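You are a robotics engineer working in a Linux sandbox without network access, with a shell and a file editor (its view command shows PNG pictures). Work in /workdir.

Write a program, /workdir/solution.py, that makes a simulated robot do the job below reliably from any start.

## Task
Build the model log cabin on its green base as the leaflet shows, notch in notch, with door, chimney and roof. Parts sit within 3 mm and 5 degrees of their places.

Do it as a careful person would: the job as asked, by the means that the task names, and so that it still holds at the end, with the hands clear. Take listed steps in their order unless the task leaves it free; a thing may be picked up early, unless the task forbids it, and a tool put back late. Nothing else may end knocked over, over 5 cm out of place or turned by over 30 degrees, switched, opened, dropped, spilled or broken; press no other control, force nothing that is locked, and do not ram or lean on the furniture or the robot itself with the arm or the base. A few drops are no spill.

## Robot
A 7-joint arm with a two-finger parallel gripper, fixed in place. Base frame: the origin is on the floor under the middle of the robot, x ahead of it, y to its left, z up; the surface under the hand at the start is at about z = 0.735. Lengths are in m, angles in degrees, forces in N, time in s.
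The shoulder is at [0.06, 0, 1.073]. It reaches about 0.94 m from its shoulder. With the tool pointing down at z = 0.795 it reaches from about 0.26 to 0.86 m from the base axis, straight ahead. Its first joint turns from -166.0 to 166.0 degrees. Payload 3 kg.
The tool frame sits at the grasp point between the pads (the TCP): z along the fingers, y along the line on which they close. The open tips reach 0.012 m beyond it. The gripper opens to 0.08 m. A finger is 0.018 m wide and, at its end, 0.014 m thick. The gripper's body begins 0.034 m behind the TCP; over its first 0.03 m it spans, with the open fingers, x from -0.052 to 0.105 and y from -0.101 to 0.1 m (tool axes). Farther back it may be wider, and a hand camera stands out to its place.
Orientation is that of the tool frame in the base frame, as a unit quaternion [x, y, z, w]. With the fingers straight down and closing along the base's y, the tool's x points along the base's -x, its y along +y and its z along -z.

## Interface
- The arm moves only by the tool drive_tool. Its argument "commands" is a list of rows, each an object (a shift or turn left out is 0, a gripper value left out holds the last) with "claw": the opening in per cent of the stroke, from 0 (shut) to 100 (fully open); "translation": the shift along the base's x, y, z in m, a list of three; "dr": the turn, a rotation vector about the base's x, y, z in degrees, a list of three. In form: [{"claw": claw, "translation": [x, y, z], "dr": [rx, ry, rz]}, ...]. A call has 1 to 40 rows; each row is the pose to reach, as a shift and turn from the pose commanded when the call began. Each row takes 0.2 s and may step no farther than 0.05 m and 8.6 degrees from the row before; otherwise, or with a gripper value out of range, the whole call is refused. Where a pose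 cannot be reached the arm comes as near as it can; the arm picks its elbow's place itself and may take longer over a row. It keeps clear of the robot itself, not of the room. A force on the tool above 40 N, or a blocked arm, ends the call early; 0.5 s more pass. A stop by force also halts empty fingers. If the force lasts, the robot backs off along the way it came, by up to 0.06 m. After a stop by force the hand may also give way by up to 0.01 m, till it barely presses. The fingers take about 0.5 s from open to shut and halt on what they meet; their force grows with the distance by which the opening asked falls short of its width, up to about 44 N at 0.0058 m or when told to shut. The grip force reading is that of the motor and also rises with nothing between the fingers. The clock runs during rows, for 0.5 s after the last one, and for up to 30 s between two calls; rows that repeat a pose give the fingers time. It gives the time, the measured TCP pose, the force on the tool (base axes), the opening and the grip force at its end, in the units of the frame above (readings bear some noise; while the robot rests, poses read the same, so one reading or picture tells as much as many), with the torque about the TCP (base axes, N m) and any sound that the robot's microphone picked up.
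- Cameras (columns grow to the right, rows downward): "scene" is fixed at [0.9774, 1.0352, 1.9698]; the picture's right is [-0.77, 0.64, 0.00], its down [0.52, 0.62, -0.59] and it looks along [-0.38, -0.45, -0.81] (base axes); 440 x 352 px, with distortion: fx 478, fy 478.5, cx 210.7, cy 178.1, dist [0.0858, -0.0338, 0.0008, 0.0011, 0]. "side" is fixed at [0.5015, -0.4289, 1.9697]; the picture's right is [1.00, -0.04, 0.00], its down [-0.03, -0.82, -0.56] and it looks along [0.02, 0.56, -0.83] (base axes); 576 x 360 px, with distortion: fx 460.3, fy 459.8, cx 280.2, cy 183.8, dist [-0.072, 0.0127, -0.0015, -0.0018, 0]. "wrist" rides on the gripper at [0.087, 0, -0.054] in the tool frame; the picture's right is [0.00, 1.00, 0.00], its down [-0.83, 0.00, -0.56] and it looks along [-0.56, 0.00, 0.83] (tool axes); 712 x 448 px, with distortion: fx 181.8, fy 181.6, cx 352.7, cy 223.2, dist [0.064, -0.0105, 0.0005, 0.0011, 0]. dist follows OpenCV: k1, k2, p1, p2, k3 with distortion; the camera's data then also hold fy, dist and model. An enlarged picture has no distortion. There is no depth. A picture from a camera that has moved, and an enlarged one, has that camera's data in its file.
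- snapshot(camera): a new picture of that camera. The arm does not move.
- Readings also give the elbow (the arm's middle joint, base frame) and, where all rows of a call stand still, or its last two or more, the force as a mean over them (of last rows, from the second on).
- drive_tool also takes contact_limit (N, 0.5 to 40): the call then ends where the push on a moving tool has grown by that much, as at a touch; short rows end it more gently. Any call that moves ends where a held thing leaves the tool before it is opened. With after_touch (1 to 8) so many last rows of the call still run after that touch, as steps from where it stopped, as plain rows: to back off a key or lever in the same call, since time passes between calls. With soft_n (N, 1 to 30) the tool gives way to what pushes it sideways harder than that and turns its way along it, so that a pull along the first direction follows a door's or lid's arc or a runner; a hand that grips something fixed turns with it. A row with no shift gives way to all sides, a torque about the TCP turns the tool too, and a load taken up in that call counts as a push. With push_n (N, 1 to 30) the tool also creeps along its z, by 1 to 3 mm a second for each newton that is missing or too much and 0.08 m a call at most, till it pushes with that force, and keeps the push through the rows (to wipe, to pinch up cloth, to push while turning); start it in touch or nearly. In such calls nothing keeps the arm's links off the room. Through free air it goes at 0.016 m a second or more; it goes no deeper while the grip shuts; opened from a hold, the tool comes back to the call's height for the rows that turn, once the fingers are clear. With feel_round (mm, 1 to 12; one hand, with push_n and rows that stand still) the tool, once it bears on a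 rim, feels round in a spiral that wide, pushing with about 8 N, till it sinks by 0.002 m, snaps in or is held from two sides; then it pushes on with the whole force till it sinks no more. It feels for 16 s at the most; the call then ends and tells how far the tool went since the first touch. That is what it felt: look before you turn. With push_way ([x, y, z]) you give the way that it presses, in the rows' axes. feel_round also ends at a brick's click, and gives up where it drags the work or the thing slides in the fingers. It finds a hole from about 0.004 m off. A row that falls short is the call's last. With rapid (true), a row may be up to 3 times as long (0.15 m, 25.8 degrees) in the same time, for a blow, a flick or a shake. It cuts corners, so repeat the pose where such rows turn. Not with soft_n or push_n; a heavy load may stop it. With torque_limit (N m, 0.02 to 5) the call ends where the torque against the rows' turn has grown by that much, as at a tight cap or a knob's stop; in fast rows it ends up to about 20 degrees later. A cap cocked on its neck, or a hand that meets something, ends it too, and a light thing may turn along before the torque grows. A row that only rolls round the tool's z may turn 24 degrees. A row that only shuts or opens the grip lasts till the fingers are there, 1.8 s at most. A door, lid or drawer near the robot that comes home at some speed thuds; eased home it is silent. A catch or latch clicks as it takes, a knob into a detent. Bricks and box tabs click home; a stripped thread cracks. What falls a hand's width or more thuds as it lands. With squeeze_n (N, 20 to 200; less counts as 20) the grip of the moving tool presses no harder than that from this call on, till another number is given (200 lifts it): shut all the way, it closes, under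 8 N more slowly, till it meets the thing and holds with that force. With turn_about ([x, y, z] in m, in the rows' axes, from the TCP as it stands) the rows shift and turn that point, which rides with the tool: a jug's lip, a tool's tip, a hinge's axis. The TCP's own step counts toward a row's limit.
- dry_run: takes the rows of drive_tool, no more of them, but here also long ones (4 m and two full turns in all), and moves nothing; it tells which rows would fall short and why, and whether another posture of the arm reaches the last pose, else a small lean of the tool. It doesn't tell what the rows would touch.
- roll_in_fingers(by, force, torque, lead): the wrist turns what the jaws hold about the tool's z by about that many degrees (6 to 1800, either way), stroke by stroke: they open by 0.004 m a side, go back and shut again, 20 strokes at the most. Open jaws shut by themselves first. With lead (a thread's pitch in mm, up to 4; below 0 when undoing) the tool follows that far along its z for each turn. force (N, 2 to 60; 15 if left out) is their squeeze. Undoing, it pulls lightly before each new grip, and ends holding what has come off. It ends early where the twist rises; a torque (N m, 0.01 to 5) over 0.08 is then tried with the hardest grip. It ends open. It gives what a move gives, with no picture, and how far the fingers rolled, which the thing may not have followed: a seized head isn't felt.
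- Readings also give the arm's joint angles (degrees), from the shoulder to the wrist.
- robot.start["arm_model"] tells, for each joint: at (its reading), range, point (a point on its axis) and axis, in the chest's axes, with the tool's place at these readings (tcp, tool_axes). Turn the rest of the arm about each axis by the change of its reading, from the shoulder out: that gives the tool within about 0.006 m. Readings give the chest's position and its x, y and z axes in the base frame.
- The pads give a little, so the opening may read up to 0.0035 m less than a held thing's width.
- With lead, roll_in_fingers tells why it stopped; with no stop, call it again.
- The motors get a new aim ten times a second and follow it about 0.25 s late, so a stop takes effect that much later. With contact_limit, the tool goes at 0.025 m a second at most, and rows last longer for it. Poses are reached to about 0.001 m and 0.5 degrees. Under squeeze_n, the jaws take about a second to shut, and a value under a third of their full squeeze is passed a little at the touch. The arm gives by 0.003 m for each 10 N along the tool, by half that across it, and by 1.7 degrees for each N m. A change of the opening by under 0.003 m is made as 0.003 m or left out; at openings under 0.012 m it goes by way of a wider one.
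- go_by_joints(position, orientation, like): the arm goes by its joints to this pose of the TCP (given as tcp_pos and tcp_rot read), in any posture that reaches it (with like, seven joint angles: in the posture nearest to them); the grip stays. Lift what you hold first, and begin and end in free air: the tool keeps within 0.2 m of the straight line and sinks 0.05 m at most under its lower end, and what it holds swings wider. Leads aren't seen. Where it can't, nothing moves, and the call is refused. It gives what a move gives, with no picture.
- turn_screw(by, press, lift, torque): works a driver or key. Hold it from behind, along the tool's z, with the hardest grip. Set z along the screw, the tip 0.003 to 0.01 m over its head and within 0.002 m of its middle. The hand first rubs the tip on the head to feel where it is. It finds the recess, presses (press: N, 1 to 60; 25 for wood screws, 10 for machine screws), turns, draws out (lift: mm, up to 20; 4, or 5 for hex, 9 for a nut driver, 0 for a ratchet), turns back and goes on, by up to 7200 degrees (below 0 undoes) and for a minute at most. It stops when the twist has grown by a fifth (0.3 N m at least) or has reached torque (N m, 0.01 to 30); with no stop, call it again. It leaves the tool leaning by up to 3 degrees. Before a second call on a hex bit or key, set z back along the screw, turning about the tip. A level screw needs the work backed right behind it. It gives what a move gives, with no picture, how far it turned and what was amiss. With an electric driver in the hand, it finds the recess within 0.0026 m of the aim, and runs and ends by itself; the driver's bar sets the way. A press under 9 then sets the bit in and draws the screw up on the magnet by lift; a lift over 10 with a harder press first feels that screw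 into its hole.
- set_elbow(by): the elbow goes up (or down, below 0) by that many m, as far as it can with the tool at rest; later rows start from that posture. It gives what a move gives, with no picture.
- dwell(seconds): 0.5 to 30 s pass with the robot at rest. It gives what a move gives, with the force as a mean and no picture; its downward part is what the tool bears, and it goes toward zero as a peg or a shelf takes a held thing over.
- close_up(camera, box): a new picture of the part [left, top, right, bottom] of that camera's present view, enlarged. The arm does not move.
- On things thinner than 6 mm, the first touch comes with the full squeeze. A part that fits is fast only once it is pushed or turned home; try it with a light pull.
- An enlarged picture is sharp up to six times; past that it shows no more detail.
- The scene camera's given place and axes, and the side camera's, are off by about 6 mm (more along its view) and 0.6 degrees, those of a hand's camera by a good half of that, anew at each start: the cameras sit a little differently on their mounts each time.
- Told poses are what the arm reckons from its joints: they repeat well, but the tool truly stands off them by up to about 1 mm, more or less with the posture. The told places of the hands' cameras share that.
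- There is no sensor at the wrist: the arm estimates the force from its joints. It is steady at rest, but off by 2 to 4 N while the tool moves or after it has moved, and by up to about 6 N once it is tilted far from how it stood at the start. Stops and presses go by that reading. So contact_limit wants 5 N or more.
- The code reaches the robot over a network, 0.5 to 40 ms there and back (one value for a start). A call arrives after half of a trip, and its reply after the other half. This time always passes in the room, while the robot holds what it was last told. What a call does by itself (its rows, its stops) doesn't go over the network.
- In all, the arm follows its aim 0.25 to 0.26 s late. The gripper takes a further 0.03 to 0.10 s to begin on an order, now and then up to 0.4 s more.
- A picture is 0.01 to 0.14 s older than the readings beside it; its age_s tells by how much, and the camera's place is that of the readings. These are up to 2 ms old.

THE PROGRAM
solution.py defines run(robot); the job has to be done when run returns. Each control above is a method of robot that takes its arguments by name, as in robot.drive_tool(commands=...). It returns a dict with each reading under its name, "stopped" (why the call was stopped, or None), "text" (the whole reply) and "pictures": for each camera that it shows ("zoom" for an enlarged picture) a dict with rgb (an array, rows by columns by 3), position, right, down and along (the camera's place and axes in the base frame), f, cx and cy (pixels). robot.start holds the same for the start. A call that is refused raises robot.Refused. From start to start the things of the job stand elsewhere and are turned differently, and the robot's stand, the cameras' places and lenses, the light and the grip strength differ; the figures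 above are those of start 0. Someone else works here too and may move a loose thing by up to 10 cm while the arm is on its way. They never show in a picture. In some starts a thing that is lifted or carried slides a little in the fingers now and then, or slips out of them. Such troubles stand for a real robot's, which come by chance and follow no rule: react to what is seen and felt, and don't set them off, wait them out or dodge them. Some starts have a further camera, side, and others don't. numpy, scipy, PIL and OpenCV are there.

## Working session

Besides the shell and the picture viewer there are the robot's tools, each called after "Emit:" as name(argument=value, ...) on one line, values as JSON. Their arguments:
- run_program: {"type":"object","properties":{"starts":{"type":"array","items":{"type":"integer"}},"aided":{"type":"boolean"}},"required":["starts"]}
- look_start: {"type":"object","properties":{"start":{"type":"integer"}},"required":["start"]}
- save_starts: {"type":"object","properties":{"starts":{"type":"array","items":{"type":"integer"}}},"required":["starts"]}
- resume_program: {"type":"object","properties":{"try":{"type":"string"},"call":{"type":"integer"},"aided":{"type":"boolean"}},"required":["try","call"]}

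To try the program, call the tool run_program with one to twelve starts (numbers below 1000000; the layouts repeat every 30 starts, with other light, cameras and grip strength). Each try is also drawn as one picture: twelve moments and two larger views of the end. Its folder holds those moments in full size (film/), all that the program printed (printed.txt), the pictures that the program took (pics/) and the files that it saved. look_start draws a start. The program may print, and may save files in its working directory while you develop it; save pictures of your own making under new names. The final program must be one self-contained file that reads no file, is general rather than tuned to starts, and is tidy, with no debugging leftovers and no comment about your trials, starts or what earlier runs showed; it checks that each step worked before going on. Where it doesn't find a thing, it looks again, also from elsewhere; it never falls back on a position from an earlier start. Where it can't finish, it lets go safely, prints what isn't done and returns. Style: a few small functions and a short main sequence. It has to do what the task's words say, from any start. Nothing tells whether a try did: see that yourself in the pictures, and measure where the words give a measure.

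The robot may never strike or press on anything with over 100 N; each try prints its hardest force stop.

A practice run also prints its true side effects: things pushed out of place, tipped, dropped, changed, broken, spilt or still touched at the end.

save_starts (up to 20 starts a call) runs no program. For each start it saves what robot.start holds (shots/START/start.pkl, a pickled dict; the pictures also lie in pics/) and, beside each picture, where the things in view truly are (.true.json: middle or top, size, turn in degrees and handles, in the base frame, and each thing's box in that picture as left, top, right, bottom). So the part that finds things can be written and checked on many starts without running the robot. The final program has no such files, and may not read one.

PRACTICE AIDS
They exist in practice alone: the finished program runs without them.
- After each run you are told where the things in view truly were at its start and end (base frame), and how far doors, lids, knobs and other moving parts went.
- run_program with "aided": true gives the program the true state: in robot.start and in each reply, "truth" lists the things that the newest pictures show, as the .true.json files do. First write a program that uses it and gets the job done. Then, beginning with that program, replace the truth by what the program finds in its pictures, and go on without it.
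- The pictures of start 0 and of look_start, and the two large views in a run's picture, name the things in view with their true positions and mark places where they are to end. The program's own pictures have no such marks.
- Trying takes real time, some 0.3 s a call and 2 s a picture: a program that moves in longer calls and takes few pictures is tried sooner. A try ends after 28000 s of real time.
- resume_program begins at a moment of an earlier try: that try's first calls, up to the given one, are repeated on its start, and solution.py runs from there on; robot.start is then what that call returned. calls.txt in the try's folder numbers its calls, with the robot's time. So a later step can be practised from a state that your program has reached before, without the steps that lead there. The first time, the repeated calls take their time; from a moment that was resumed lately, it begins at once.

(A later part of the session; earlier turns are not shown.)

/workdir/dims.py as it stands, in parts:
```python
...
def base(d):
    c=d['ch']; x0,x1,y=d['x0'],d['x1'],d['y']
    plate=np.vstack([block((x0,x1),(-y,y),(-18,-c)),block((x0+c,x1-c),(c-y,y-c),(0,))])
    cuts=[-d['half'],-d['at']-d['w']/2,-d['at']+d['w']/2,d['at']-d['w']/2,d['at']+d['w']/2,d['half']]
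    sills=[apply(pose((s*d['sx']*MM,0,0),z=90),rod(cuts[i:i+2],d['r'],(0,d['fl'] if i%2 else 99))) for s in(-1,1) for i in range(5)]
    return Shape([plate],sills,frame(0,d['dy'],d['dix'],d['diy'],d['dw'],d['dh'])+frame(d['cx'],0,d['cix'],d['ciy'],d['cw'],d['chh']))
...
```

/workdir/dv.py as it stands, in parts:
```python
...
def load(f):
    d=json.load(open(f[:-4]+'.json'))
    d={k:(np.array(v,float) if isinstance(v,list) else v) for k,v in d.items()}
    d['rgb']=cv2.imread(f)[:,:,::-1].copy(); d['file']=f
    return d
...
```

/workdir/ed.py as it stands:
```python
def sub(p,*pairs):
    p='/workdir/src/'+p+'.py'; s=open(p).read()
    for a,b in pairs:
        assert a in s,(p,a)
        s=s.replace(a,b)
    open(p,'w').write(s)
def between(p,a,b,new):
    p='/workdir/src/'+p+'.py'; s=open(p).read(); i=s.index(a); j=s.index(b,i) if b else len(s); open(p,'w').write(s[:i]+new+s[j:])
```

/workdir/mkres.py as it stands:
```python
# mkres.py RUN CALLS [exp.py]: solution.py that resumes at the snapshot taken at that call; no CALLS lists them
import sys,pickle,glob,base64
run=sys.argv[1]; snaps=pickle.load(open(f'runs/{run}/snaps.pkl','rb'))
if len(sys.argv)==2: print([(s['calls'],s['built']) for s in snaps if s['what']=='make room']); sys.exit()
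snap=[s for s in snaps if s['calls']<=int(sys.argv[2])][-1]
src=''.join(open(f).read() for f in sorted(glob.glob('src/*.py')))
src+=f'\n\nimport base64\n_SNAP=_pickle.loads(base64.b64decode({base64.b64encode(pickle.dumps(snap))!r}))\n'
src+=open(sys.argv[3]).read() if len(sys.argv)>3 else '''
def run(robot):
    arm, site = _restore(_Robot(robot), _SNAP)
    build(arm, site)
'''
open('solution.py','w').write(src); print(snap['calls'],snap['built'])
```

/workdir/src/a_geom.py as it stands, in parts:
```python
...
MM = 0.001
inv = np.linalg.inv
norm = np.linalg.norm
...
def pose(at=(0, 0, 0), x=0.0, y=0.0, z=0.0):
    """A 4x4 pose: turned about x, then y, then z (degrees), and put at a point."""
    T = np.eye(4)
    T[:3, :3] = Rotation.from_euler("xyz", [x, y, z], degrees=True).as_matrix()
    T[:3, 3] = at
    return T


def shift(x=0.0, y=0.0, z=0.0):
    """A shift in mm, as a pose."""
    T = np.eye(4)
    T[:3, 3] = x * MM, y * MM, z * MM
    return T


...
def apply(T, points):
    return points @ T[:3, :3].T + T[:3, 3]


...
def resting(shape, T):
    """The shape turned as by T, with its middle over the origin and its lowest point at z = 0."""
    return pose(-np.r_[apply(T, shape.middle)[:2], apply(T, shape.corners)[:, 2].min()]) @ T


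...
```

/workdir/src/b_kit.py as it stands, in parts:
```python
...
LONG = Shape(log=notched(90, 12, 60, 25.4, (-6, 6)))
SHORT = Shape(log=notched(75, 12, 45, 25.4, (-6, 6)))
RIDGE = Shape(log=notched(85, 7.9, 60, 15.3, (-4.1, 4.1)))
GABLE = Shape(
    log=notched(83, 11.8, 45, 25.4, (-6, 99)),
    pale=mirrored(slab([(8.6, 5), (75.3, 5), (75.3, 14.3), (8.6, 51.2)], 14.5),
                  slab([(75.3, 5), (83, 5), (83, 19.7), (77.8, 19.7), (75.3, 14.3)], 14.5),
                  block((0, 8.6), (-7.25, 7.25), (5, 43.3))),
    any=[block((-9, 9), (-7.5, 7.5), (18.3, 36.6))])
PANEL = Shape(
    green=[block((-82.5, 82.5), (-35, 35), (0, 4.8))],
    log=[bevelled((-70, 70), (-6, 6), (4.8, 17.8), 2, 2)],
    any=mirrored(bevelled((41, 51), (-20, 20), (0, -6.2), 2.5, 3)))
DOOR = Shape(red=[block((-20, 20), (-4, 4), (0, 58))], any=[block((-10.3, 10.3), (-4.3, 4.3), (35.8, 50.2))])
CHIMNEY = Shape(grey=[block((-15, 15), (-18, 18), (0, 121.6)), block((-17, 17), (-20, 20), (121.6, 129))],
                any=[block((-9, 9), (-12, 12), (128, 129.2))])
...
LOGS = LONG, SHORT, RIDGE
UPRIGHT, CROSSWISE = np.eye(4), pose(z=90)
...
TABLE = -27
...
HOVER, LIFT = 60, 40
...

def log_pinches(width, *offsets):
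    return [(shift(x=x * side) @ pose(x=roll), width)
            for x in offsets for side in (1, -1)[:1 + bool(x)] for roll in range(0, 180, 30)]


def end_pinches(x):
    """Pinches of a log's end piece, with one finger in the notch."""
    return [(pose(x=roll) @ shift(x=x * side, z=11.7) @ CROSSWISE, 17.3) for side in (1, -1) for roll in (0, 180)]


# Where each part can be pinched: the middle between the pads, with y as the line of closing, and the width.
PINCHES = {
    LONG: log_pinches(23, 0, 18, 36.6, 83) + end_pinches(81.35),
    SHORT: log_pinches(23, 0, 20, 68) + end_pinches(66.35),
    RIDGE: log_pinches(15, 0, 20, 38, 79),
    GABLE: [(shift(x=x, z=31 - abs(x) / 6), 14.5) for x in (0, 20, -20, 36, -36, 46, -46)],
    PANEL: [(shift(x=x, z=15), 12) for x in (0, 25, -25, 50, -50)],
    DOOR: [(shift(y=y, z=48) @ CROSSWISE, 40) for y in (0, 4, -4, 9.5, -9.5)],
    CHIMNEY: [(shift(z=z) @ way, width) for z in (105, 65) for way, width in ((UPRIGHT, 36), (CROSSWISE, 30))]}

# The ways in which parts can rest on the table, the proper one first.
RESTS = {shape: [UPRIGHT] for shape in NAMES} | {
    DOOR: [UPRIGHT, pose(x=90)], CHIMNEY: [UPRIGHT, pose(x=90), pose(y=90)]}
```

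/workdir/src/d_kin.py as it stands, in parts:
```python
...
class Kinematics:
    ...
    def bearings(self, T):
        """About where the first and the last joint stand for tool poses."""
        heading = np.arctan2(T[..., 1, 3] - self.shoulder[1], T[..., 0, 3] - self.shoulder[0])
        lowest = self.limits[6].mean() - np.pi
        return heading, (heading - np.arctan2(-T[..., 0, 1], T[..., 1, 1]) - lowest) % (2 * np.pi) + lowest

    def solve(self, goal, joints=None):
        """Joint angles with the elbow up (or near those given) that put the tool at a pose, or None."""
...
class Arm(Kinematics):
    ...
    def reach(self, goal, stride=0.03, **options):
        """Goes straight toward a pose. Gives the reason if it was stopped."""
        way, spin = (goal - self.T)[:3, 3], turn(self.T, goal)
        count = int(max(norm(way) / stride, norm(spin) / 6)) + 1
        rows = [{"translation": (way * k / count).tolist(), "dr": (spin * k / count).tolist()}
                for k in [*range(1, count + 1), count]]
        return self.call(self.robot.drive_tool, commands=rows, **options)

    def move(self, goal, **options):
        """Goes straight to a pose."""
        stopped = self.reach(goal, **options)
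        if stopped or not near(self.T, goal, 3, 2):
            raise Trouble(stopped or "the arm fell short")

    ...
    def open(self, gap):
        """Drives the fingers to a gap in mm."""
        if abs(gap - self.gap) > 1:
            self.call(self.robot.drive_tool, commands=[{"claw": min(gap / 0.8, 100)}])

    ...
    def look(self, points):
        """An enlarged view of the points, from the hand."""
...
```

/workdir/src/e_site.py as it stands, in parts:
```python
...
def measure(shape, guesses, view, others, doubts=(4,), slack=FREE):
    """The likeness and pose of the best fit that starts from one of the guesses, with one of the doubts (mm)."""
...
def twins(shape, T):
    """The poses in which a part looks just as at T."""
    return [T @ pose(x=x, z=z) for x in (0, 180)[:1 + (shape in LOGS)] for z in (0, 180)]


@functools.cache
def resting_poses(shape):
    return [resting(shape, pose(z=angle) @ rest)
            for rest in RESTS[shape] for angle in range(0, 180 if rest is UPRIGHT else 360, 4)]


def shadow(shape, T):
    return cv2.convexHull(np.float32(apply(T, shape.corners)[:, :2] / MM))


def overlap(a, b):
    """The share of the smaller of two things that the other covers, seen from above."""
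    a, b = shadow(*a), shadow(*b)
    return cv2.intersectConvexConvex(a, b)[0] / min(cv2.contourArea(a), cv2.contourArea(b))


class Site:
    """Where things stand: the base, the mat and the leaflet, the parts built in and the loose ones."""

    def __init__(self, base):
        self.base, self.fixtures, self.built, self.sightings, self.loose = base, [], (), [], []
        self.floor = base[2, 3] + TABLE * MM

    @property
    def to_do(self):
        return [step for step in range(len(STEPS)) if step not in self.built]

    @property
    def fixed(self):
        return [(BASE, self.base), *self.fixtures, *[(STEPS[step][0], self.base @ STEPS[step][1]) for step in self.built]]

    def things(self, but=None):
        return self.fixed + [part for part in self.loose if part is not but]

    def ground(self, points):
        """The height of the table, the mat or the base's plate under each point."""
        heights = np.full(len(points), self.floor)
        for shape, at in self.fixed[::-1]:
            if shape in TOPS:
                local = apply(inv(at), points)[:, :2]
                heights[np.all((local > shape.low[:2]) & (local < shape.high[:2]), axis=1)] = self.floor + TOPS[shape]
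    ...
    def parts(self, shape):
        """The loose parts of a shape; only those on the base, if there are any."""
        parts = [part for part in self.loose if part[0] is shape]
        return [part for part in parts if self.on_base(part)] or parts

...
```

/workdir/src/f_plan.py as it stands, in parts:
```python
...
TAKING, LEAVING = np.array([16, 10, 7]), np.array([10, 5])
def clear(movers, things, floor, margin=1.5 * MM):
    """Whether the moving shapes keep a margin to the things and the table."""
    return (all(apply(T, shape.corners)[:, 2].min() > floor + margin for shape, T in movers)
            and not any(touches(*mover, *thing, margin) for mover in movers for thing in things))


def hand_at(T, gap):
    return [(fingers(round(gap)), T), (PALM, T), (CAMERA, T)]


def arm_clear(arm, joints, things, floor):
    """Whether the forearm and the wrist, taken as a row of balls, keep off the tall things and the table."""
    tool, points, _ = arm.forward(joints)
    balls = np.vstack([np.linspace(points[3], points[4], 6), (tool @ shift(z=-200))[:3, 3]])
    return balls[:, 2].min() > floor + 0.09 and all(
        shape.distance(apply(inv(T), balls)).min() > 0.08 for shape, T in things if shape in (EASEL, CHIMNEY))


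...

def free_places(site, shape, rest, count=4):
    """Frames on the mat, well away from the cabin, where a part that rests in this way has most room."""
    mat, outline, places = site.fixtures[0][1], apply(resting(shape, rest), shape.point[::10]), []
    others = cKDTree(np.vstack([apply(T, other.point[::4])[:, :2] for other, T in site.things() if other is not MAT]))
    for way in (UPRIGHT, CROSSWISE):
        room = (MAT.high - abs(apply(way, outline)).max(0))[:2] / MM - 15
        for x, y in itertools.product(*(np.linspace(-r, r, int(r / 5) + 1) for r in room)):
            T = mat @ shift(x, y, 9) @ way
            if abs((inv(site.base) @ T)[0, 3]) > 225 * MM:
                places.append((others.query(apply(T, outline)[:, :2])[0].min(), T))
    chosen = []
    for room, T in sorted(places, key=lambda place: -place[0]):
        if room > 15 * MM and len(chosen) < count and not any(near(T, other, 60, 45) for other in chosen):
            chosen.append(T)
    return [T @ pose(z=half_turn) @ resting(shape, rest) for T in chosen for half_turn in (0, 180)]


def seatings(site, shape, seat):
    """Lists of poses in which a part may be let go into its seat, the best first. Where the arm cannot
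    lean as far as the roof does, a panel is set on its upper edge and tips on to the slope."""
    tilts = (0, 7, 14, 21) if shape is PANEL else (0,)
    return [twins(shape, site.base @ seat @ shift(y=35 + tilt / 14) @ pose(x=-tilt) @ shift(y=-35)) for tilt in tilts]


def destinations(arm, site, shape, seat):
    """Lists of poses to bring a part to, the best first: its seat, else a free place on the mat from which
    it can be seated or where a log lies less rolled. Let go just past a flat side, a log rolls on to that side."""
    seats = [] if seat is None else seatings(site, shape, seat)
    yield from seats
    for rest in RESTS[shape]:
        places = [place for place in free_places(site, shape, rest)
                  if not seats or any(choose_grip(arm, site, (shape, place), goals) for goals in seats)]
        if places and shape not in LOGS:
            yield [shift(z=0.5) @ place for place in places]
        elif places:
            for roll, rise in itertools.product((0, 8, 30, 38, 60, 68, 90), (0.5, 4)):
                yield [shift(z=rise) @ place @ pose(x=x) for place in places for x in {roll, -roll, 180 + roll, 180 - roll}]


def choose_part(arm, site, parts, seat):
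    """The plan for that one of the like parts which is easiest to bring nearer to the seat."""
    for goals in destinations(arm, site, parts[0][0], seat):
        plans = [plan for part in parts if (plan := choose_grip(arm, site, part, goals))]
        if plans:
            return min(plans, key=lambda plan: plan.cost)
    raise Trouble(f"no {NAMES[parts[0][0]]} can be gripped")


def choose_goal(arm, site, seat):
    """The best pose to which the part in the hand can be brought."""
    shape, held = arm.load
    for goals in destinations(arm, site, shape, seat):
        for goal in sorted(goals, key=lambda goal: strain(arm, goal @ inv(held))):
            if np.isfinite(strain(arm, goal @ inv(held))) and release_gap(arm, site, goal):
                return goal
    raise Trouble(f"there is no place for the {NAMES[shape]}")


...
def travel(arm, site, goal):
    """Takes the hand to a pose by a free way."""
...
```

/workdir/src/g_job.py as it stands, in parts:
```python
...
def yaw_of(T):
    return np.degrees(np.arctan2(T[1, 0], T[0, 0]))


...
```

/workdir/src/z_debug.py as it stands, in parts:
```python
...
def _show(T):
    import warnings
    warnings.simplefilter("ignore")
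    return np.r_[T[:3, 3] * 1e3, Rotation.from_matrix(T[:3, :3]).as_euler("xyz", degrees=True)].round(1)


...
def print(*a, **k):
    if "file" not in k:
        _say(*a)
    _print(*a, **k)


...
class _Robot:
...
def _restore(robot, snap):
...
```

View /workdir/runs/017_start12/film.png

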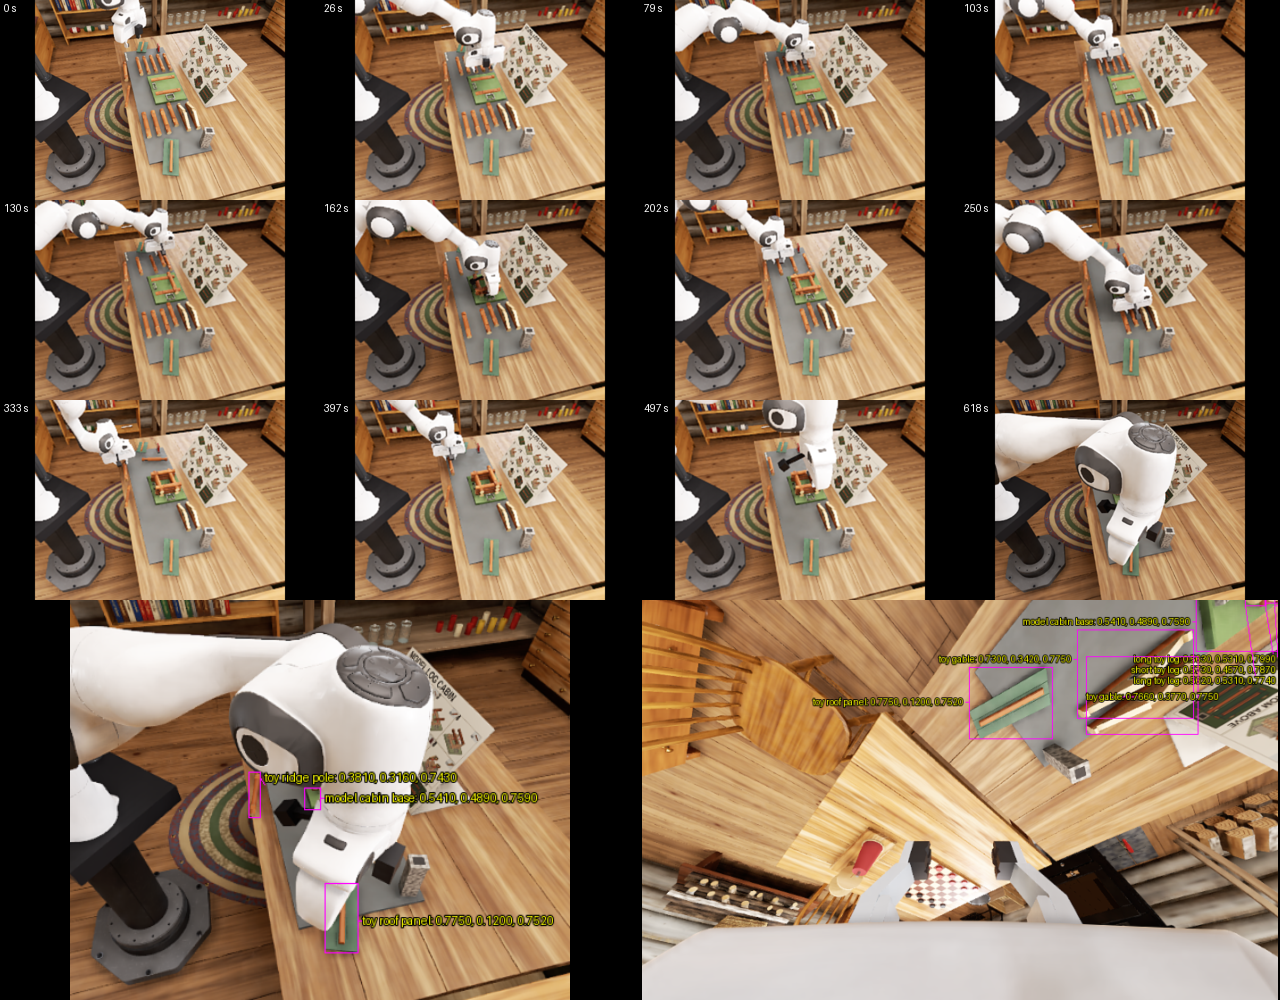

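```bash
cd /workdir && cat > e3.py <<'EOF'
from ed import *
between('b_kit','def log_pinches(','# The ways in which parts can rest','''def log_pinches(width, *offsets):
    return [(shift(x=x * side) @ pose(x=roll), width, x / 65)
            for x in offsets for side in (1, -1)[:1 + bool(x)] for roll in range(0, 180, 10)]


def end_pinches(x):
    """Pinches of a log's end piece, with one finger in the notch."""
    return [(pose(x=roll) @ shift(x=x * side, z=11.7) @ CROSSWISE, 17.3, 3) for side in (1, -1) for roll in (0, 180)]


# Where each part can be pinched: the middle between the pads, with y as the line of closing, the width
# and how unsure the hold is.
PINCHES = {
    LONG: log_pinches(23, 0, 18, 36.6, 83) + end_pinches(81.35),
    SHORT: log_pinches(23, 0, 20, 68) + end_pinches(66.35),
    RIDGE: log_pinches(15, 0, 20, 38, 79),
    GABLE: [(shift(x=x, z=31 - abs(x) / 6), 14.5, abs(x) / 65) for x in (0, 20, -20, 36, -36, 46, -46)],
    PANEL: [(shift(x=x, z=15), 12, abs(x) / 65) for x in (0, 25, -25, 50, -50)],
    DOOR: [(shift(y=y, z=48) @ CROSSWISE, 40, abs(y) / 65) for y in (0, 4, -4, 9.5, -9.5)],
    CHIMNEY: [(shift(z=z) @ way, width, (105 - z) / 65)
              for z in (105, 65) for way, width in ((UPRIGHT, 36), (CROSSWISE, 30))]}

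''')
between('f_plan','@functools.cache\ndef grips','def free_places','''@functools.cache
def grips(shape):
    """Every way to hold a part: the tool's poses in the part's frame, the widths held and how awkward each is."""
    rows = [(at @ pose(y=pitch) @ pose(z=side) @ shift(z=-depth), width, risk + depth / 15)
            for at, width, risk in PINCHES[shape] for pitch in range(0, 360, 15) for side in (0, 180) for depth in (4, 8)]
    return [np.array(column) for column in zip(*rows)]


def strain(arm, shape, T):
    """How awkward tool poses are for the arm; infinite where they lean too far or are plainly out of its reach."""
    lean = np.degrees(np.arccos(np.clip(-T[..., 2, 2], -1, 1)))
    twist = abs(arm.bearings(T)[1] - arm.limits[6].mean())
    stretch = norm((T @ shift(z=-207))[..., :3, 3] - arm.shoulder, axis=-1)
    return np.where((lean < (42 if shape in LOGS else 62)) & (stretch < arm.span), lean / 40 + (twist / np.pi) ** 4, np.inf)


def opening(arm, site, T, gaps, others, own=(), margin=1.5 * MM):
    """The first of the gaps with which the hand has room to come to a pose and to leave it, or None."""
    def room(tool, gap, things=(*own, *others)):
        return clear(hand_at(tool, gap), things, site.floor, margin)

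    joints, hover = arm.solve(T) if room(T, gaps[-1]) else None, T @ shift(z=-HOVER)
    if (joints is None or not arm_clear(arm, joints, others, site.floor)
            or any(arm.solve(away, joints) is None for away in (hover, shift(z=LIFT) @ T, shift(z=LIFT) @ hover))
            or not all(room(shift(z=rise) @ T, gaps[-1], others) for rise in (10, 25, LIFT))):
        return None
    return next((gap for gap in gaps if all(room(T @ shift(z=-back), gap) for back in range(0, HOVER + 1, 10))), None)


def release_gap(arm, site, goal):
    """The gap with which the part in the hand can be let go at a pose, or None."""
    return opening(arm, site, goal @ inv(arm.load[1]), arm.width + LEAVING, site.things(), margin=0)


Plan = collections.namedtuple("Plan", "cost part tool gap grip width")


def choose_grip(arm, site, part, goals):
    """The easiest way to take a part such that it can be set at one of the goals, or None.
    The more setbacks there have been, the more the choice is left to chance."""
    (shape, T), others = part, site.things(part)
    poses, widths, awkward = grips(shape)
    costs = awkward + strain(arm, shape, T @ poses) + strain(arm, shape, np.array(goals)[:, None] @ poses)
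    costs += np.random.default_rng(site.setbacks).random(len(poses)) * (site.setbacks // 2) / 2
    taking = functools.cache(lambda k: opening(arm, site, T @ poses[k], widths[k] + TAKING, others, [part]))
    for j, k in zip(*np.unravel_index(np.argsort(costs, axis=None)[:np.isfinite(costs).sum()], costs.shape)):
        if taking(k) and opening(arm, site, goals[j] @ poses[k], widths[k] + LEAVING, others, [(shape, goals[j])]):
            return Plan(costs[j, k], part, T @ poses[k], taking(k), poses[k], widths[k])
    return None


''')
between('f_plan','def destinations','def choose_part','''def destinations(arm, site, shape, seat):
    """Lists of poses to bring a part to, the best first: its seat, else a free place on the mat from which
    it can be seated, or where a log at least lies less rolled."""
    seats = [] if seat is None else seatings(site, shape, seat)
    yield from seats
    for rest in RESTS[shape]:
        places = [place for place in free_places(site, shape, rest)
                  if not seats or any(choose_grip(arm, site, (shape, place), goals) for goals in seats)]
        for roll in range(0, 91 if shape in LOGS else 1, 10) if places else ():
            yield [twin for place in places for x in {roll, -roll} for twin in twins(shape, place @ pose(x=x))]


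''')
sub('f_plan',('''    return [T @ pose(z=half_turn) @ resting(shape, rest) for T in chosen for half_turn in (0, 180)]''',
'''    return [T @ pose(z=half_turn) @ resting(shape, rest) for T in chosen for half_turn in (0, 180)[:1 + (rest is not UPRIGHT)]]'''),
('''        for goal in sorted(goals, key=lambda goal: strain(arm, goal @ inv(held))):
            if np.isfinite(strain(arm, goal @ inv(held))) and release_gap(arm, site, goal):
                return goal
''','''        costs = strain(arm, None, np.array(goals) @ inv(held))
        for k in np.argsort(costs)[:np.isfinite(costs).sum()]:
            if release_gap(arm, site, goals[k]):
                return goals[k]
'''))
sub('e_site',('''        self.floor = base[2, 3] + TABLE * MM
''','''        self.floor, self.setbacks = base[2, 3] + TABLE * MM, 0
'''))
EOF
python e3.py; cat t11.py; time python t15.py 0 1 10 12 2>&1 | cut -c1-190
```

```text
exec(open('lib.py').read())
for s in map(int,sys.argv[1:]):
    P=zooms(f'010_start{s}'); m,B=np.load(f'tmp/mount_{s}.npy'); V=[wrist_view(p,s,m) for p in P[1:7]]; t0=time.time()
    S=Site(B)
    C=search(V[5],B@shift(0,170,-27),(.2,.12),[(LEAFLET,[pose(z=a) for a in np.arange(-24,25,1.5)],8)])
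    F=[fit(LEAFLET,L,V,6*MM,slack=LEVEL) for _,_,L in C]; L=max(F,key=lambda L:likeness(LEAFLET,L,V))
    S.fixtures=[(MAT,fit(MAT,B@shift(12,-49,-27),V,12*MM,[(BASE,B)],LEVEL)),(EASEL,L)]
    for v,xy in zip(V,[(-340,-140),(-340,100),(340,-140),(340,100),(0,-140)]): S.study(v,xy,(300,160))
    out=[f'== {s} {len(S.loose)} {len(S.sightings)} {time.time()-t0:.0f}s']
    for lk,part in S.sightings:
        if any(part is p for p in S.loose):
            sh,T=part; c=apply(T,sh.middle); tr=[np.array(t['centre']) for t in truth(s) if KIND.get(t['name']) is sh]
            e=(min([c-x for x in tr],key=norm)*1e3).round(1) if tr else [0]
            if norm(e)>2.5 or lk<.5: out.append(f" {NAME[sh]} {lk:.2f} {show(inv(B)@T)} {e}")
    print('\n'.join(out))
    pickle.dump((B,[(NAME[a],b) for a,b in S.fixtures],[(NAME[a],b) for a,b in S.loose]),open(f'tmp/site_{s}.pkl','wb'))
== 0
LONG [-227.2 -170.    -5.3   -0.    -0.4    0. ] lean 0 0 39.0 [-36.6   0.    4.  180.    0.    0. ]  (3, 2) 4.1s
room 5 RIDGE [  11.6 -159.9   -7.9   -0.    -1.9    0. ] [-325.8 -174.3   -8.6    0.1    0.    -0. ] 0.4s
SHORT [250.5 -69.9  -4.7  -0.    1.1   0.3] lean 10 10 39.0 [  -0.    -1.4    7.9 -170.    -0.     0. ]  (39, 2) 0.3s
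LONG [-227.2  -70.    -4.7  -30.    -0.8   -0.1] lean 10 20 39.0 [  -0.    -2.7    7.5 -160.    -0.     0. ]  (51, 4) 0.5s
LONG [-392.9  135.9  -10.1    0.     2.9  144.7] lean 27 30 39.0 [-87.    0.    6.9 180.   30.  180. ]  (72, 4) 0.6s
PANEL [ 405.2 -129.9   -9.9   -4.1    1.5   96.3] lean 17 26 28 [  2.1   0.   22.7 180.  -15.  180. ]  (123, 2) 3.0s
PANEL [-458.   -41.6  -15.2    1.3    6.3  170.1] lean 6 29 28 [ -0.   0.  19. 180.   0. 180.]  (123, 4) 0.5s
== 1
SHORT [251.8 -70.6  -5.   -0.    1.3   0.5] lean 10 10 39.0 [  -0.    -1.4    7.9 -170.    -0.     0. ]  (15, 4) 0.6s
room 5 RIDGE [  11.9 -159.7   -8.5   -0.    -1.2   -0.1] [-306.6  -33.6   -8.8    0.1   -0.    -0.1] 0.5s
SHORT [ 251.1 -169.7   -5.4  -60.     0.5    0. ] lean 10 10 33.0 [  -0.    -6.1    5.1 -130.     0.     0. ] [-316.7 -159.5   -4.9  -39.9   -0.    -0.1] (20, 4) 3.6s
SHORT [-316.7 -159.5   -6.   -39.9   -0.    -0.1] lean 10 30 33.0 [  -0.    -4.     6.9 -150.    -0.     0. ]  (59, 2) 0.5s
LONG [-227.9   80.3   -6.1   -0.    -0.5   -0.2] lean 10 10 30.0 [ 36.6  -1.4   7.9 170.    0.  180. ]  (52, 2) 0.4s
LONG [ -68.7 -225.7  -14.7   90.     0.2    2.9] lean 10 10 39.0 [ 18.    7.9   1.4 100.    0.    0. ] [-321.8 -119.1   -4.8   70.1   -0.    -0.1] (0, 2) 2.7s
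LONG [-321.8 -119.1   -6.    70.1   -0.    -0.1] lean 10 10 33.0 [  0.    6.9   4.  120.    0.    0. ] [-321.8 -119.1   -4.8   50.1   -0.    -0.1] (0, 2) 4.5s
LONG [-321.8 -119.1   -6.    50.1   -0.    -0.1] lean 10 40 33.0 [-83.    5.1   6.1 140.    0.    0. ]  (71, 4) 0.7s
CHIMNEY [441.3  43.  -17.9  -0.1  -0.1 135.7] lean 15 15 46 [  0.    1.  108.9 180.   15.   90. ]  (43, 2) 0.4s
== 10
SHORT [251.4 -20.1  -5.3  60.    0.6   0.6] lean 10 10 33.0 [  0.    6.1   5.1 130.    0.    0. ] [ 232.5 -107.8   -4.7   40.     0.1  -90.1] (0, 2) 2.4s
SHORT [ 232.5 -107.8   -5.9   40.     0.1  -90.1] lean 10 30 30.0 [  0.    4.    6.9 150.    0.    0. ]  (59, 4) 0.7s
!!! LONG no long log can be gripped [array([-395.4,  149.8,  -14.8,   60. ,   -0.3,   13.3]), array([-236. , -213.7,  -14.9,   30. ,    0.3,    2.5])]
!!! LONG no long log can be gripped [array([-236. , -213.7,  -14.9,   30. ,    0.3,    2.5])]
CHIMNEY [-334.2  -66.1    1.2   84.    -4.6   -2. ] lean 24 60 46 [   0.     3.5  107.  -180.   -60.   -90. ] [ 247.5 -162.8  -16.7    0.1    0.    -0.1] (59, 4) 1.0s
== 12
SHORT [250.  -69.6  -4.4 -60.    1.5   0.2] lean 1 10 39.0 [ -68.    -6.9    4.  -120.    -0.     0. ] [-245.4 -119.2   -4.2  -49.9    0.1   -0.1] (0, 4) 3.9s
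SHORT [-245.4 -119.2   -5.9  -49.9    0.1   -0.1] lean 0 10 39.0 [  -0.    -6.1    5.1 -130.     0.     0. ] [-245.4 -119.2   -4.2  -39.9    0.1   -0.1] (0, 2) 3.5s
LONG [-227.9   80.7   -4.7   -0.     1.1    0.5] lean 10 10 33.0 [  -0.    -1.4    7.9 -170.    -0.     0. ]  (51, 2) 0.3s
LONG [-204.3 -217.5  -14.5    0.    -0.4  176.4] lean 10 10 39.0 [ -83.     1.4    7.9 -170.     0.  -180. ]  (62, 2) 0.2s
CHIMNEY [422.9  70.9 -17.9  -0.2  -0.  165. ] lean 30 30 46 [  0.    2.  108.5 180.   30.   90. ]  (43, 2) 0.3s
DOOR [-379.6   51.7  -17.8   -1.3    0.5    0.9] lean 14 15 56 [  -0.    -5.    51.9 -180.    15.   -90. ]  (73, 2) 0.8s
!!! RIDGE no ridge pole can be gripped [array([642.6, 188.3, -18.7,  60. ,   0.6,  89.4])]
PANEL [440.9 -95.5 -15.6   0.7  -5.6 161.7] lean 6 8 28 [ -0.   0.  19. 180.   0. 180.]  (139, 2) 2.7s
PANEL [-457.9  -50.9  -15.3    1.     6.   162.1] lean 6 29 28 [-25.   0.  19. 180.   0. 180.]  (121, 4) 0.5s
real	1m19.896s
user	1m19.193s
sys	0m0.888s
```

```bash
cd /workdir && cat > exp.py <<'EOF'
def run(robot):
    arm, site = _restore(_Robot(robot), _SNAP)
    arm.open(0)
    for shape, steps in ((LONG, (-60, 30, -60, 90)), (RIDGE, (60, -90, 30))):
        part = min(site.parts(shape), key=lambda p: (inv(site.base) @ p[1])[1, 3])
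        r = shape.high[1]
        T = part[1]
        level = lambda T: pose(T[:3, 3], z=yaw_of(T))
        travel(arm, site, level(T) @ pose(x=180) @ shift(z=-80))
        for a in steps + (0,):
            score, T = measure(shape, [T], arm.look(apply(T, shape.corners)), (), (1.5, 4, 8))
            print("is", _show(inv(site.base) @ T), round(score, 2), "next", a)
            if not a: break
            way = -np.radians(a) * r / MM
            tool = level(T) @ shift(y=-way / 2, z=r / MM + 12) @ pose(x=180)
            arm.move(shift(z=6) @ tool)
            st = arm.reach(shift(z=-4) @ tool, stride=0.002, contact_limit=6)
            print("  touch", bool(st), _show(inv(tool) @ arm.T)[:3])
            reply = arm.robot.dwell(seconds=0.5); print("  force", reply["contact_force"])
            down = pose(arm.T[:3, 3] - tool[:3, 3]) @ tool
            arm.reach(shift(z=-1) @ down)
            arm.reach(shift(z=-1) @ down @ shift(y=-2 * way), stride=0.004, contact_limit=15)
            reply = arm.robot.dwell(seconds=0.5); print("  force", reply["contact_force"], _show(inv(tool) @ arm.T)[:3])
            T = level(T) @ shift(y=way) @ inv(level(T)) @ T @ pose(x=a)
            arm.move(shift(z=10) @ arm.T)
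            arm.move(level(T) @ pose(x=180) @ shift(z=-80))
    tool = site.base @ shift(-25, 0, 15) @ pose(y=180, z=90)
    travel(arm, site, shift(z=30) @ tool)
    arm.move(tool)
    print(arm.reach(site.base @ shift(-60, 0, 15) @ pose(y=180, z=90), stride=0.003, contact_limit=25), _show(inv(site.base) @ arm.T))
    arm.reach(shift(z=150) @ tool)
EOF
python mkres.py 017_start0 29 exp.py
```

```text
29 0
```

Emit:
resume_program(try="017_start0", call=29, aided=true)

```text
start 0: the program ran to its end; ended at 127 s after 73 calls; force stops 0; side effects: none; picture: runs/019_start0/film.png
truly, at the start (base frame, m): model cabin base middle [0.541, 0.418, 0.759], turned -45.0 degrees; long toy log middle [0.25, 0.469, 0.756], turned -45.0 degrees; long toy log middle [0.285, 0.504, 0.756], turned -45.0 degrees; short toy log middle [0.589, 0.13, 0.756], turned -45.0 degrees; short toy log middle [0.624, 0.165, 0.756], turned -45.0 degrees; long toy log middle [0.32, 0.54, 0.756], turned -45.0 degrees; long toy log middle [0.356, 0.575, 0.756], turned -45.0 degrees; short toy log middle [0.66, 0.2, 0.756], turned -45.0 degrees; short toy log middle [0.695, 0.236, 0.756], turned -45.0 degrees; long toy log middle [0.391, 0.61, 0.756], turned -45.0 degrees; long toy log middle [0.348, 0.802, 0.752], turned -80.0 degrees; toy gable middle [0.73, 0.271, 0.775], turned -45.0 degrees; toy roof panel middle [0.177, 0.723, 0.752], turned 125.0 degrees; toy gable middle [0.766, 0.306, 0.775], turned -45.0 degrees; toy roof panel middle [0.725, 0.05, 0.756], turned -128.0 degrees; toy ridge pole middle [0.426, 0.306, 0.752], turned -45.0 degrees
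truly, at the end (base frame, m): model cabin base middle [0.528, 0.431, 0.759], turned -45.0 degrees; long toy log middle [0.25, 0.469, 0.756], turned -45.0 degrees; long toy log middle [0.285, 0.504, 0.756], turned -45.0 degrees; short toy log middle [0.589, 0.13, 0.756], turned -45.0 degrees; short toy log middle [0.624, 0.165, 0.756], turned -45.0 degrees; long toy log middle [0.32, 0.54, 0.756], turned -45.0 degrees; long toy log middle [0.356, 0.575, 0.756], turned -45.0 degrees; short toy log middle [0.66, 0.2, 0.756], turned -45.0 degrees; short toy log middle [0.693, 0.234, 0.756], turned -45.0 degrees; long toy log middle [0.391, 0.61, 0.756], turned -45.0 degrees; long toy log middle [0.348, 0.802, 0.752], turned -80.0 degrees; toy gable middle [0.707, 0.247, 0.766], turned -45.0 degrees; toy roof panel middle [0.177, 0.723, 0.752], turned 125.0 degrees; toy gable middle [0.742, 0.282, 0.763], turned -45.0 degrees; toy roof panel middle [0.725, 0.05, 0.756], turned -128.0 degrees; toy ridge pole middle [0.432, 0.312, 0.752], turned -45.0 degrees
is [-228.2 -170.1   -6.1    1.6    0.1   -0. ] 0.74 next -60
  touch True [-0.1  0.1  0.7]
  force [-0.6, 0.4, 1.9]
  force [-0.5, -0.3, 6.9] [ -0.3 -25.7   0.3]
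is [-228.  -155.1   -5.3  -72.6   -0.2   -0. ] 0.77 next 30
  touch True [-0.5 -0.4  0.9]
  force [1.2, 1.2, 1.4]
  force [-0.4, 1.8, 5.0] [-0.4 11.8  1.1]
is [-227.9 -163.7   -5.6  -30.8   -0.1   -0. ] 0.71 next -60
  touch True [ 0.  -0.5  1.1]
  force [-1.0, -2.3, 9.3]
  force [-1.8, -2.7, 6.1] [ -0.1 -25.9   1.4]
is [-227.9 -151.5   -6.2  -94.1   -0.    -0.1] 0.62 next 90
  touch True [-0.5  0.1  0.6]
  force [0.8, 1.7, 3.1]
  force [2.6, 3.2, 3.7] [-0.7 37.   0.7]
is [-227.9 -169.8   -5.9    1.7   -0.2   -0.1] 0.73 next 0
is [  12.1 -160.2  -10.     0.7   -0.1   -0. ] 0.66 next 60
  touch True [-0.2 -0.7  0.4]
  force [-1.3, -0.4, 5.2]
  force [0.3, 2.6, 6.1] [ 0.2 15.3  0.3]
is [  12.1 -168.3   -9.4   58.7   -0.1   -0. ] 0.61 next -90
  touch True [ 0.3 -1.1  1. ]
  force [0.7, 1.4, 2.0]
  force [0.9, 0.6, 4.7] [  0.1 -26.5   0.9]
is [  12.3 -151.1   -9.3  -66.5    0.1   -0. ] 0.61 next 30
  touch True [ 0.1 -0.1  1. ]
  force [1.4, 1.5, 0.2]
  force [1.1, 1.4, 5.2] [0.2 8.2 1.2]
is [  12.4 -152.5   -9.3  -54.6   -0.2   -0. ] 0.64 next 0
None [ -55.9    0.5   19.4 -179.6    0.2  -90.4]
```

View /workdir/runs/019_start0/film.png

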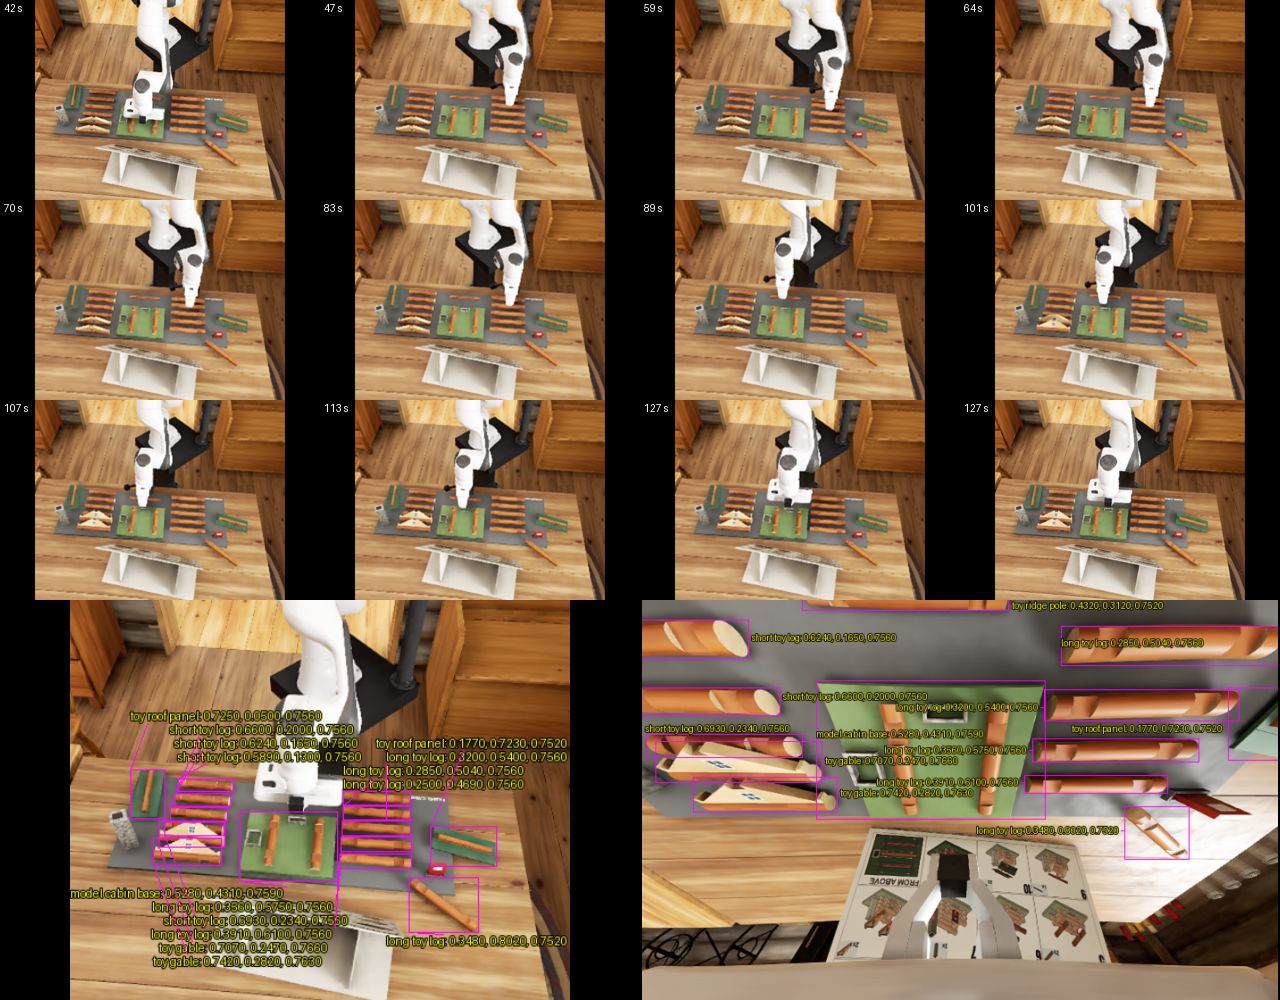

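```bash
cd /workdir
ls runs/019_start0/film; sed -n 28,75p runs/019_start0/calls.txt | tr '\n' ';'
```

```text
00_42s.png
01_47s.png
02_59s.png
03_64s.png
04_70s.png
05_83s.png
06_89s.png
07_101s.png
08_107s.png
09_113s.png
10_127s.png
11_127s.png
28 41.8 s drive_tool;29 43.1 s drive_tool;30 44.6 s go_by_joints;31 46.1 s go_by_joints;32 46.1 s close_up;33 47.4 s drive_tool;34 49.1 s drive_tool;35 50.1 s dwell;36 51.0 s drive_tool;37 53.1 s drive_tool;38 54.1 s dwell;39 55.0 s drive_tool;40 56.1 s drive_tool;41 56.1 s close_up;42 57.4 s drive_tool;43 59.0 s drive_tool;44 60.0 s dwell;45 60.9 s drive_tool;46 62.4 s drive_tool;47 63.4 s dwell;48 64.3 s drive_tool;49 65.4 s drive_tool;50 65.4 s close_up;51 66.6 s drive_tool;52 68.7 s drive_tool;53 69.7 s dwell;54 70.6 s drive_tool;55 72.7 s drive_tool;56 73.7 s dwell;57 74.6 s drive_tool;58 75.7 s drive_tool;59 75.7 s close_up;60 76.9 s drive_tool;61 78.7 s drive_tool;62 79.7 s dwell;63 80.6 s drive_tool;64 83.3 s drive_tool;65 84.3 s dwell;66 85.2 s drive_tool;67 86.3 s drive_tool;68 86.3 s close_up;69 88.7 s go_by_joints;70 88.7 s close_up;71 89.9 s drive_tool;72 91.7 s drive_tool;73 92.7 s dwell;74 93.6 s drive_tool;75 95.3 s drive_tool;
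```

```bash
cd /workdir && python - <<'EOF'
import cv2,numpy as np
ims=[cv2.imread(f'runs/019_start0/film/{n}.png') for n in ('05_83s','06_89s','07_101s','08_107s')]
h,w=ims[0].shape[:2]
ims=[cv2.resize(i[int(h*.3):int(h*.8),int(w*.05):int(w*.65)],None,fx=700/(w*.6),fy=700/(w*.6),interpolation=cv2.INTER_CUBIC) for i in ims]
cv2.imwrite('tmp/p.png',np.vstack([np.hstack(ims[:2]),np.hstack(ims[2:])]))
EOF
```

```text
(no output)
```

View /workdir/tmp/p.png

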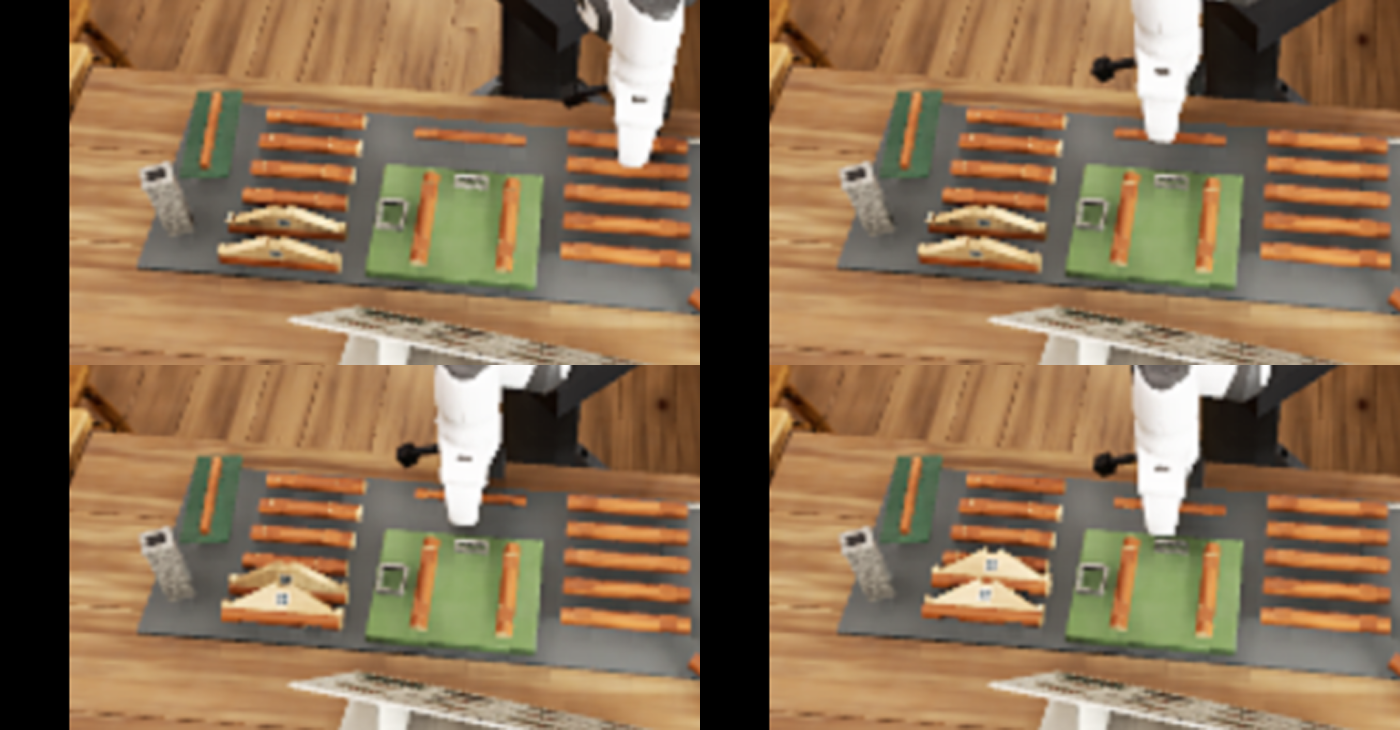

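```bash
cd /workdir && cat > solution.py <<'EOF'
def run(robot):
    for k in range(8):
        r = robot.snapshot(camera="scene")
        print(r["t"], [(t["name"][:9], t["centre"]) for t in r["truth"] if "gable" in t["name"] or "mat" in t["name"]])
        robot.dwell(seconds=4 if k < 5 else 30)
    print(r["truth"][0])
EOF
```

```text
(no output)
```

Emit:
resume_program(try="019_start0", call=68, aided=true)

```text
start 0: the program crashed; ended at 86 s after 1 calls; force stops 0; side effects: none; picture: runs/020_start0/film.png
truly, at the start (base frame, m): model cabin base middle [0.541, 0.418, 0.759], turned -45.0 degrees; long toy log middle [0.25, 0.469, 0.756], turned -45.0 degrees; long toy log middle [0.285, 0.504, 0.756], turned -45.0 degrees; short toy log middle [0.589, 0.13, 0.756], turned -45.0 degrees; short toy log middle [0.624, 0.165, 0.756], turned -45.0 degrees; long toy log middle [0.32, 0.54, 0.756], turned -45.0 degrees; long toy log middle [0.356, 0.575, 0.756], turned -45.0 degrees; short toy log middle [0.66, 0.2, 0.756], turned -45.0 degrees; short toy log middle [0.695, 0.236, 0.756], turned -45.0 degrees; long toy log middle [0.391, 0.61, 0.756], turned -45.0 degrees; long toy log middle [0.348, 0.802, 0.752], turned -80.0 degrees; toy gable middle [0.73, 0.271, 0.775], turned -45.0 degrees; toy roof panel middle [0.177, 0.723, 0.752], turned 125.0 degrees; toy gable middle [0.766, 0.306, 0.775], turned -45.0 degrees; toy roof panel middle [0.725, 0.05, 0.756], turned -128.0 degrees; toy ridge pole middle [0.426, 0.306, 0.752], turned -45.0 degrees
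truly, at the end (base frame, m): model cabin base middle [0.541, 0.418, 0.759], turned -45.0 degrees; long toy log middle [0.25, 0.469, 0.756], turned -45.0 degrees; long toy log middle [0.285, 0.504, 0.756], turned -45.0 degrees; short toy log middle [0.589, 0.13, 0.756], turned -45.0 degrees; short toy log middle [0.624, 0.165, 0.756], turned -45.0 degrees; long toy log middle [0.32, 0.54, 0.756], turned -45.0 degrees; long toy log middle [0.356, 0.575, 0.756], turned -45.0 degrees; short toy log middle [0.66, 0.2, 0.756], turned -45.0 degrees; short toy log middle [0.695, 0.236, 0.756], turned -45.0 degrees; long toy log middle [0.391, 0.61, 0.756], turned -45.0 degrees; long toy log middle [0.348, 0.802, 0.752], turned -80.0 degrees; toy gable middle [0.73, 0.271, 0.776], turned -45.0 degrees; toy roof panel middle [0.177, 0.723, 0.752], turned 125.0 degrees; toy gable middle [0.766, 0.306, 0.776], turned -45.0 degrees; toy roof panel middle [0.725, 0.05, 0.756], turned -128.0 degrees; toy ridge pole middle [0.426, 0.306, 0.752], turned -45.0 degrees
Traceback (most recent call last):
  File "solution.py", line 4, in run
    print(r["t"], [(t["name"][:9], t["centre"]) for t in r["truth"] if "gable" in t["name"] or "mat" in t["name"]])
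          ~^^^^^
KeyError: 't'
```

```bash
cd /workdir && cat > solution.py <<'EOF'
def run(robot):
    for k in range(8):
        r = robot.snapshot(camera="scene")
        if k == 0: print([t for t in r["truth"] if "gable" in t["name"]][0])
        print([list(t.values())[1] for t in r["truth"] if "gable" in t["name"]])
        robot.dwell(seconds=4 if k < 5 else 30)
EOF
```

```text
(no output)
```

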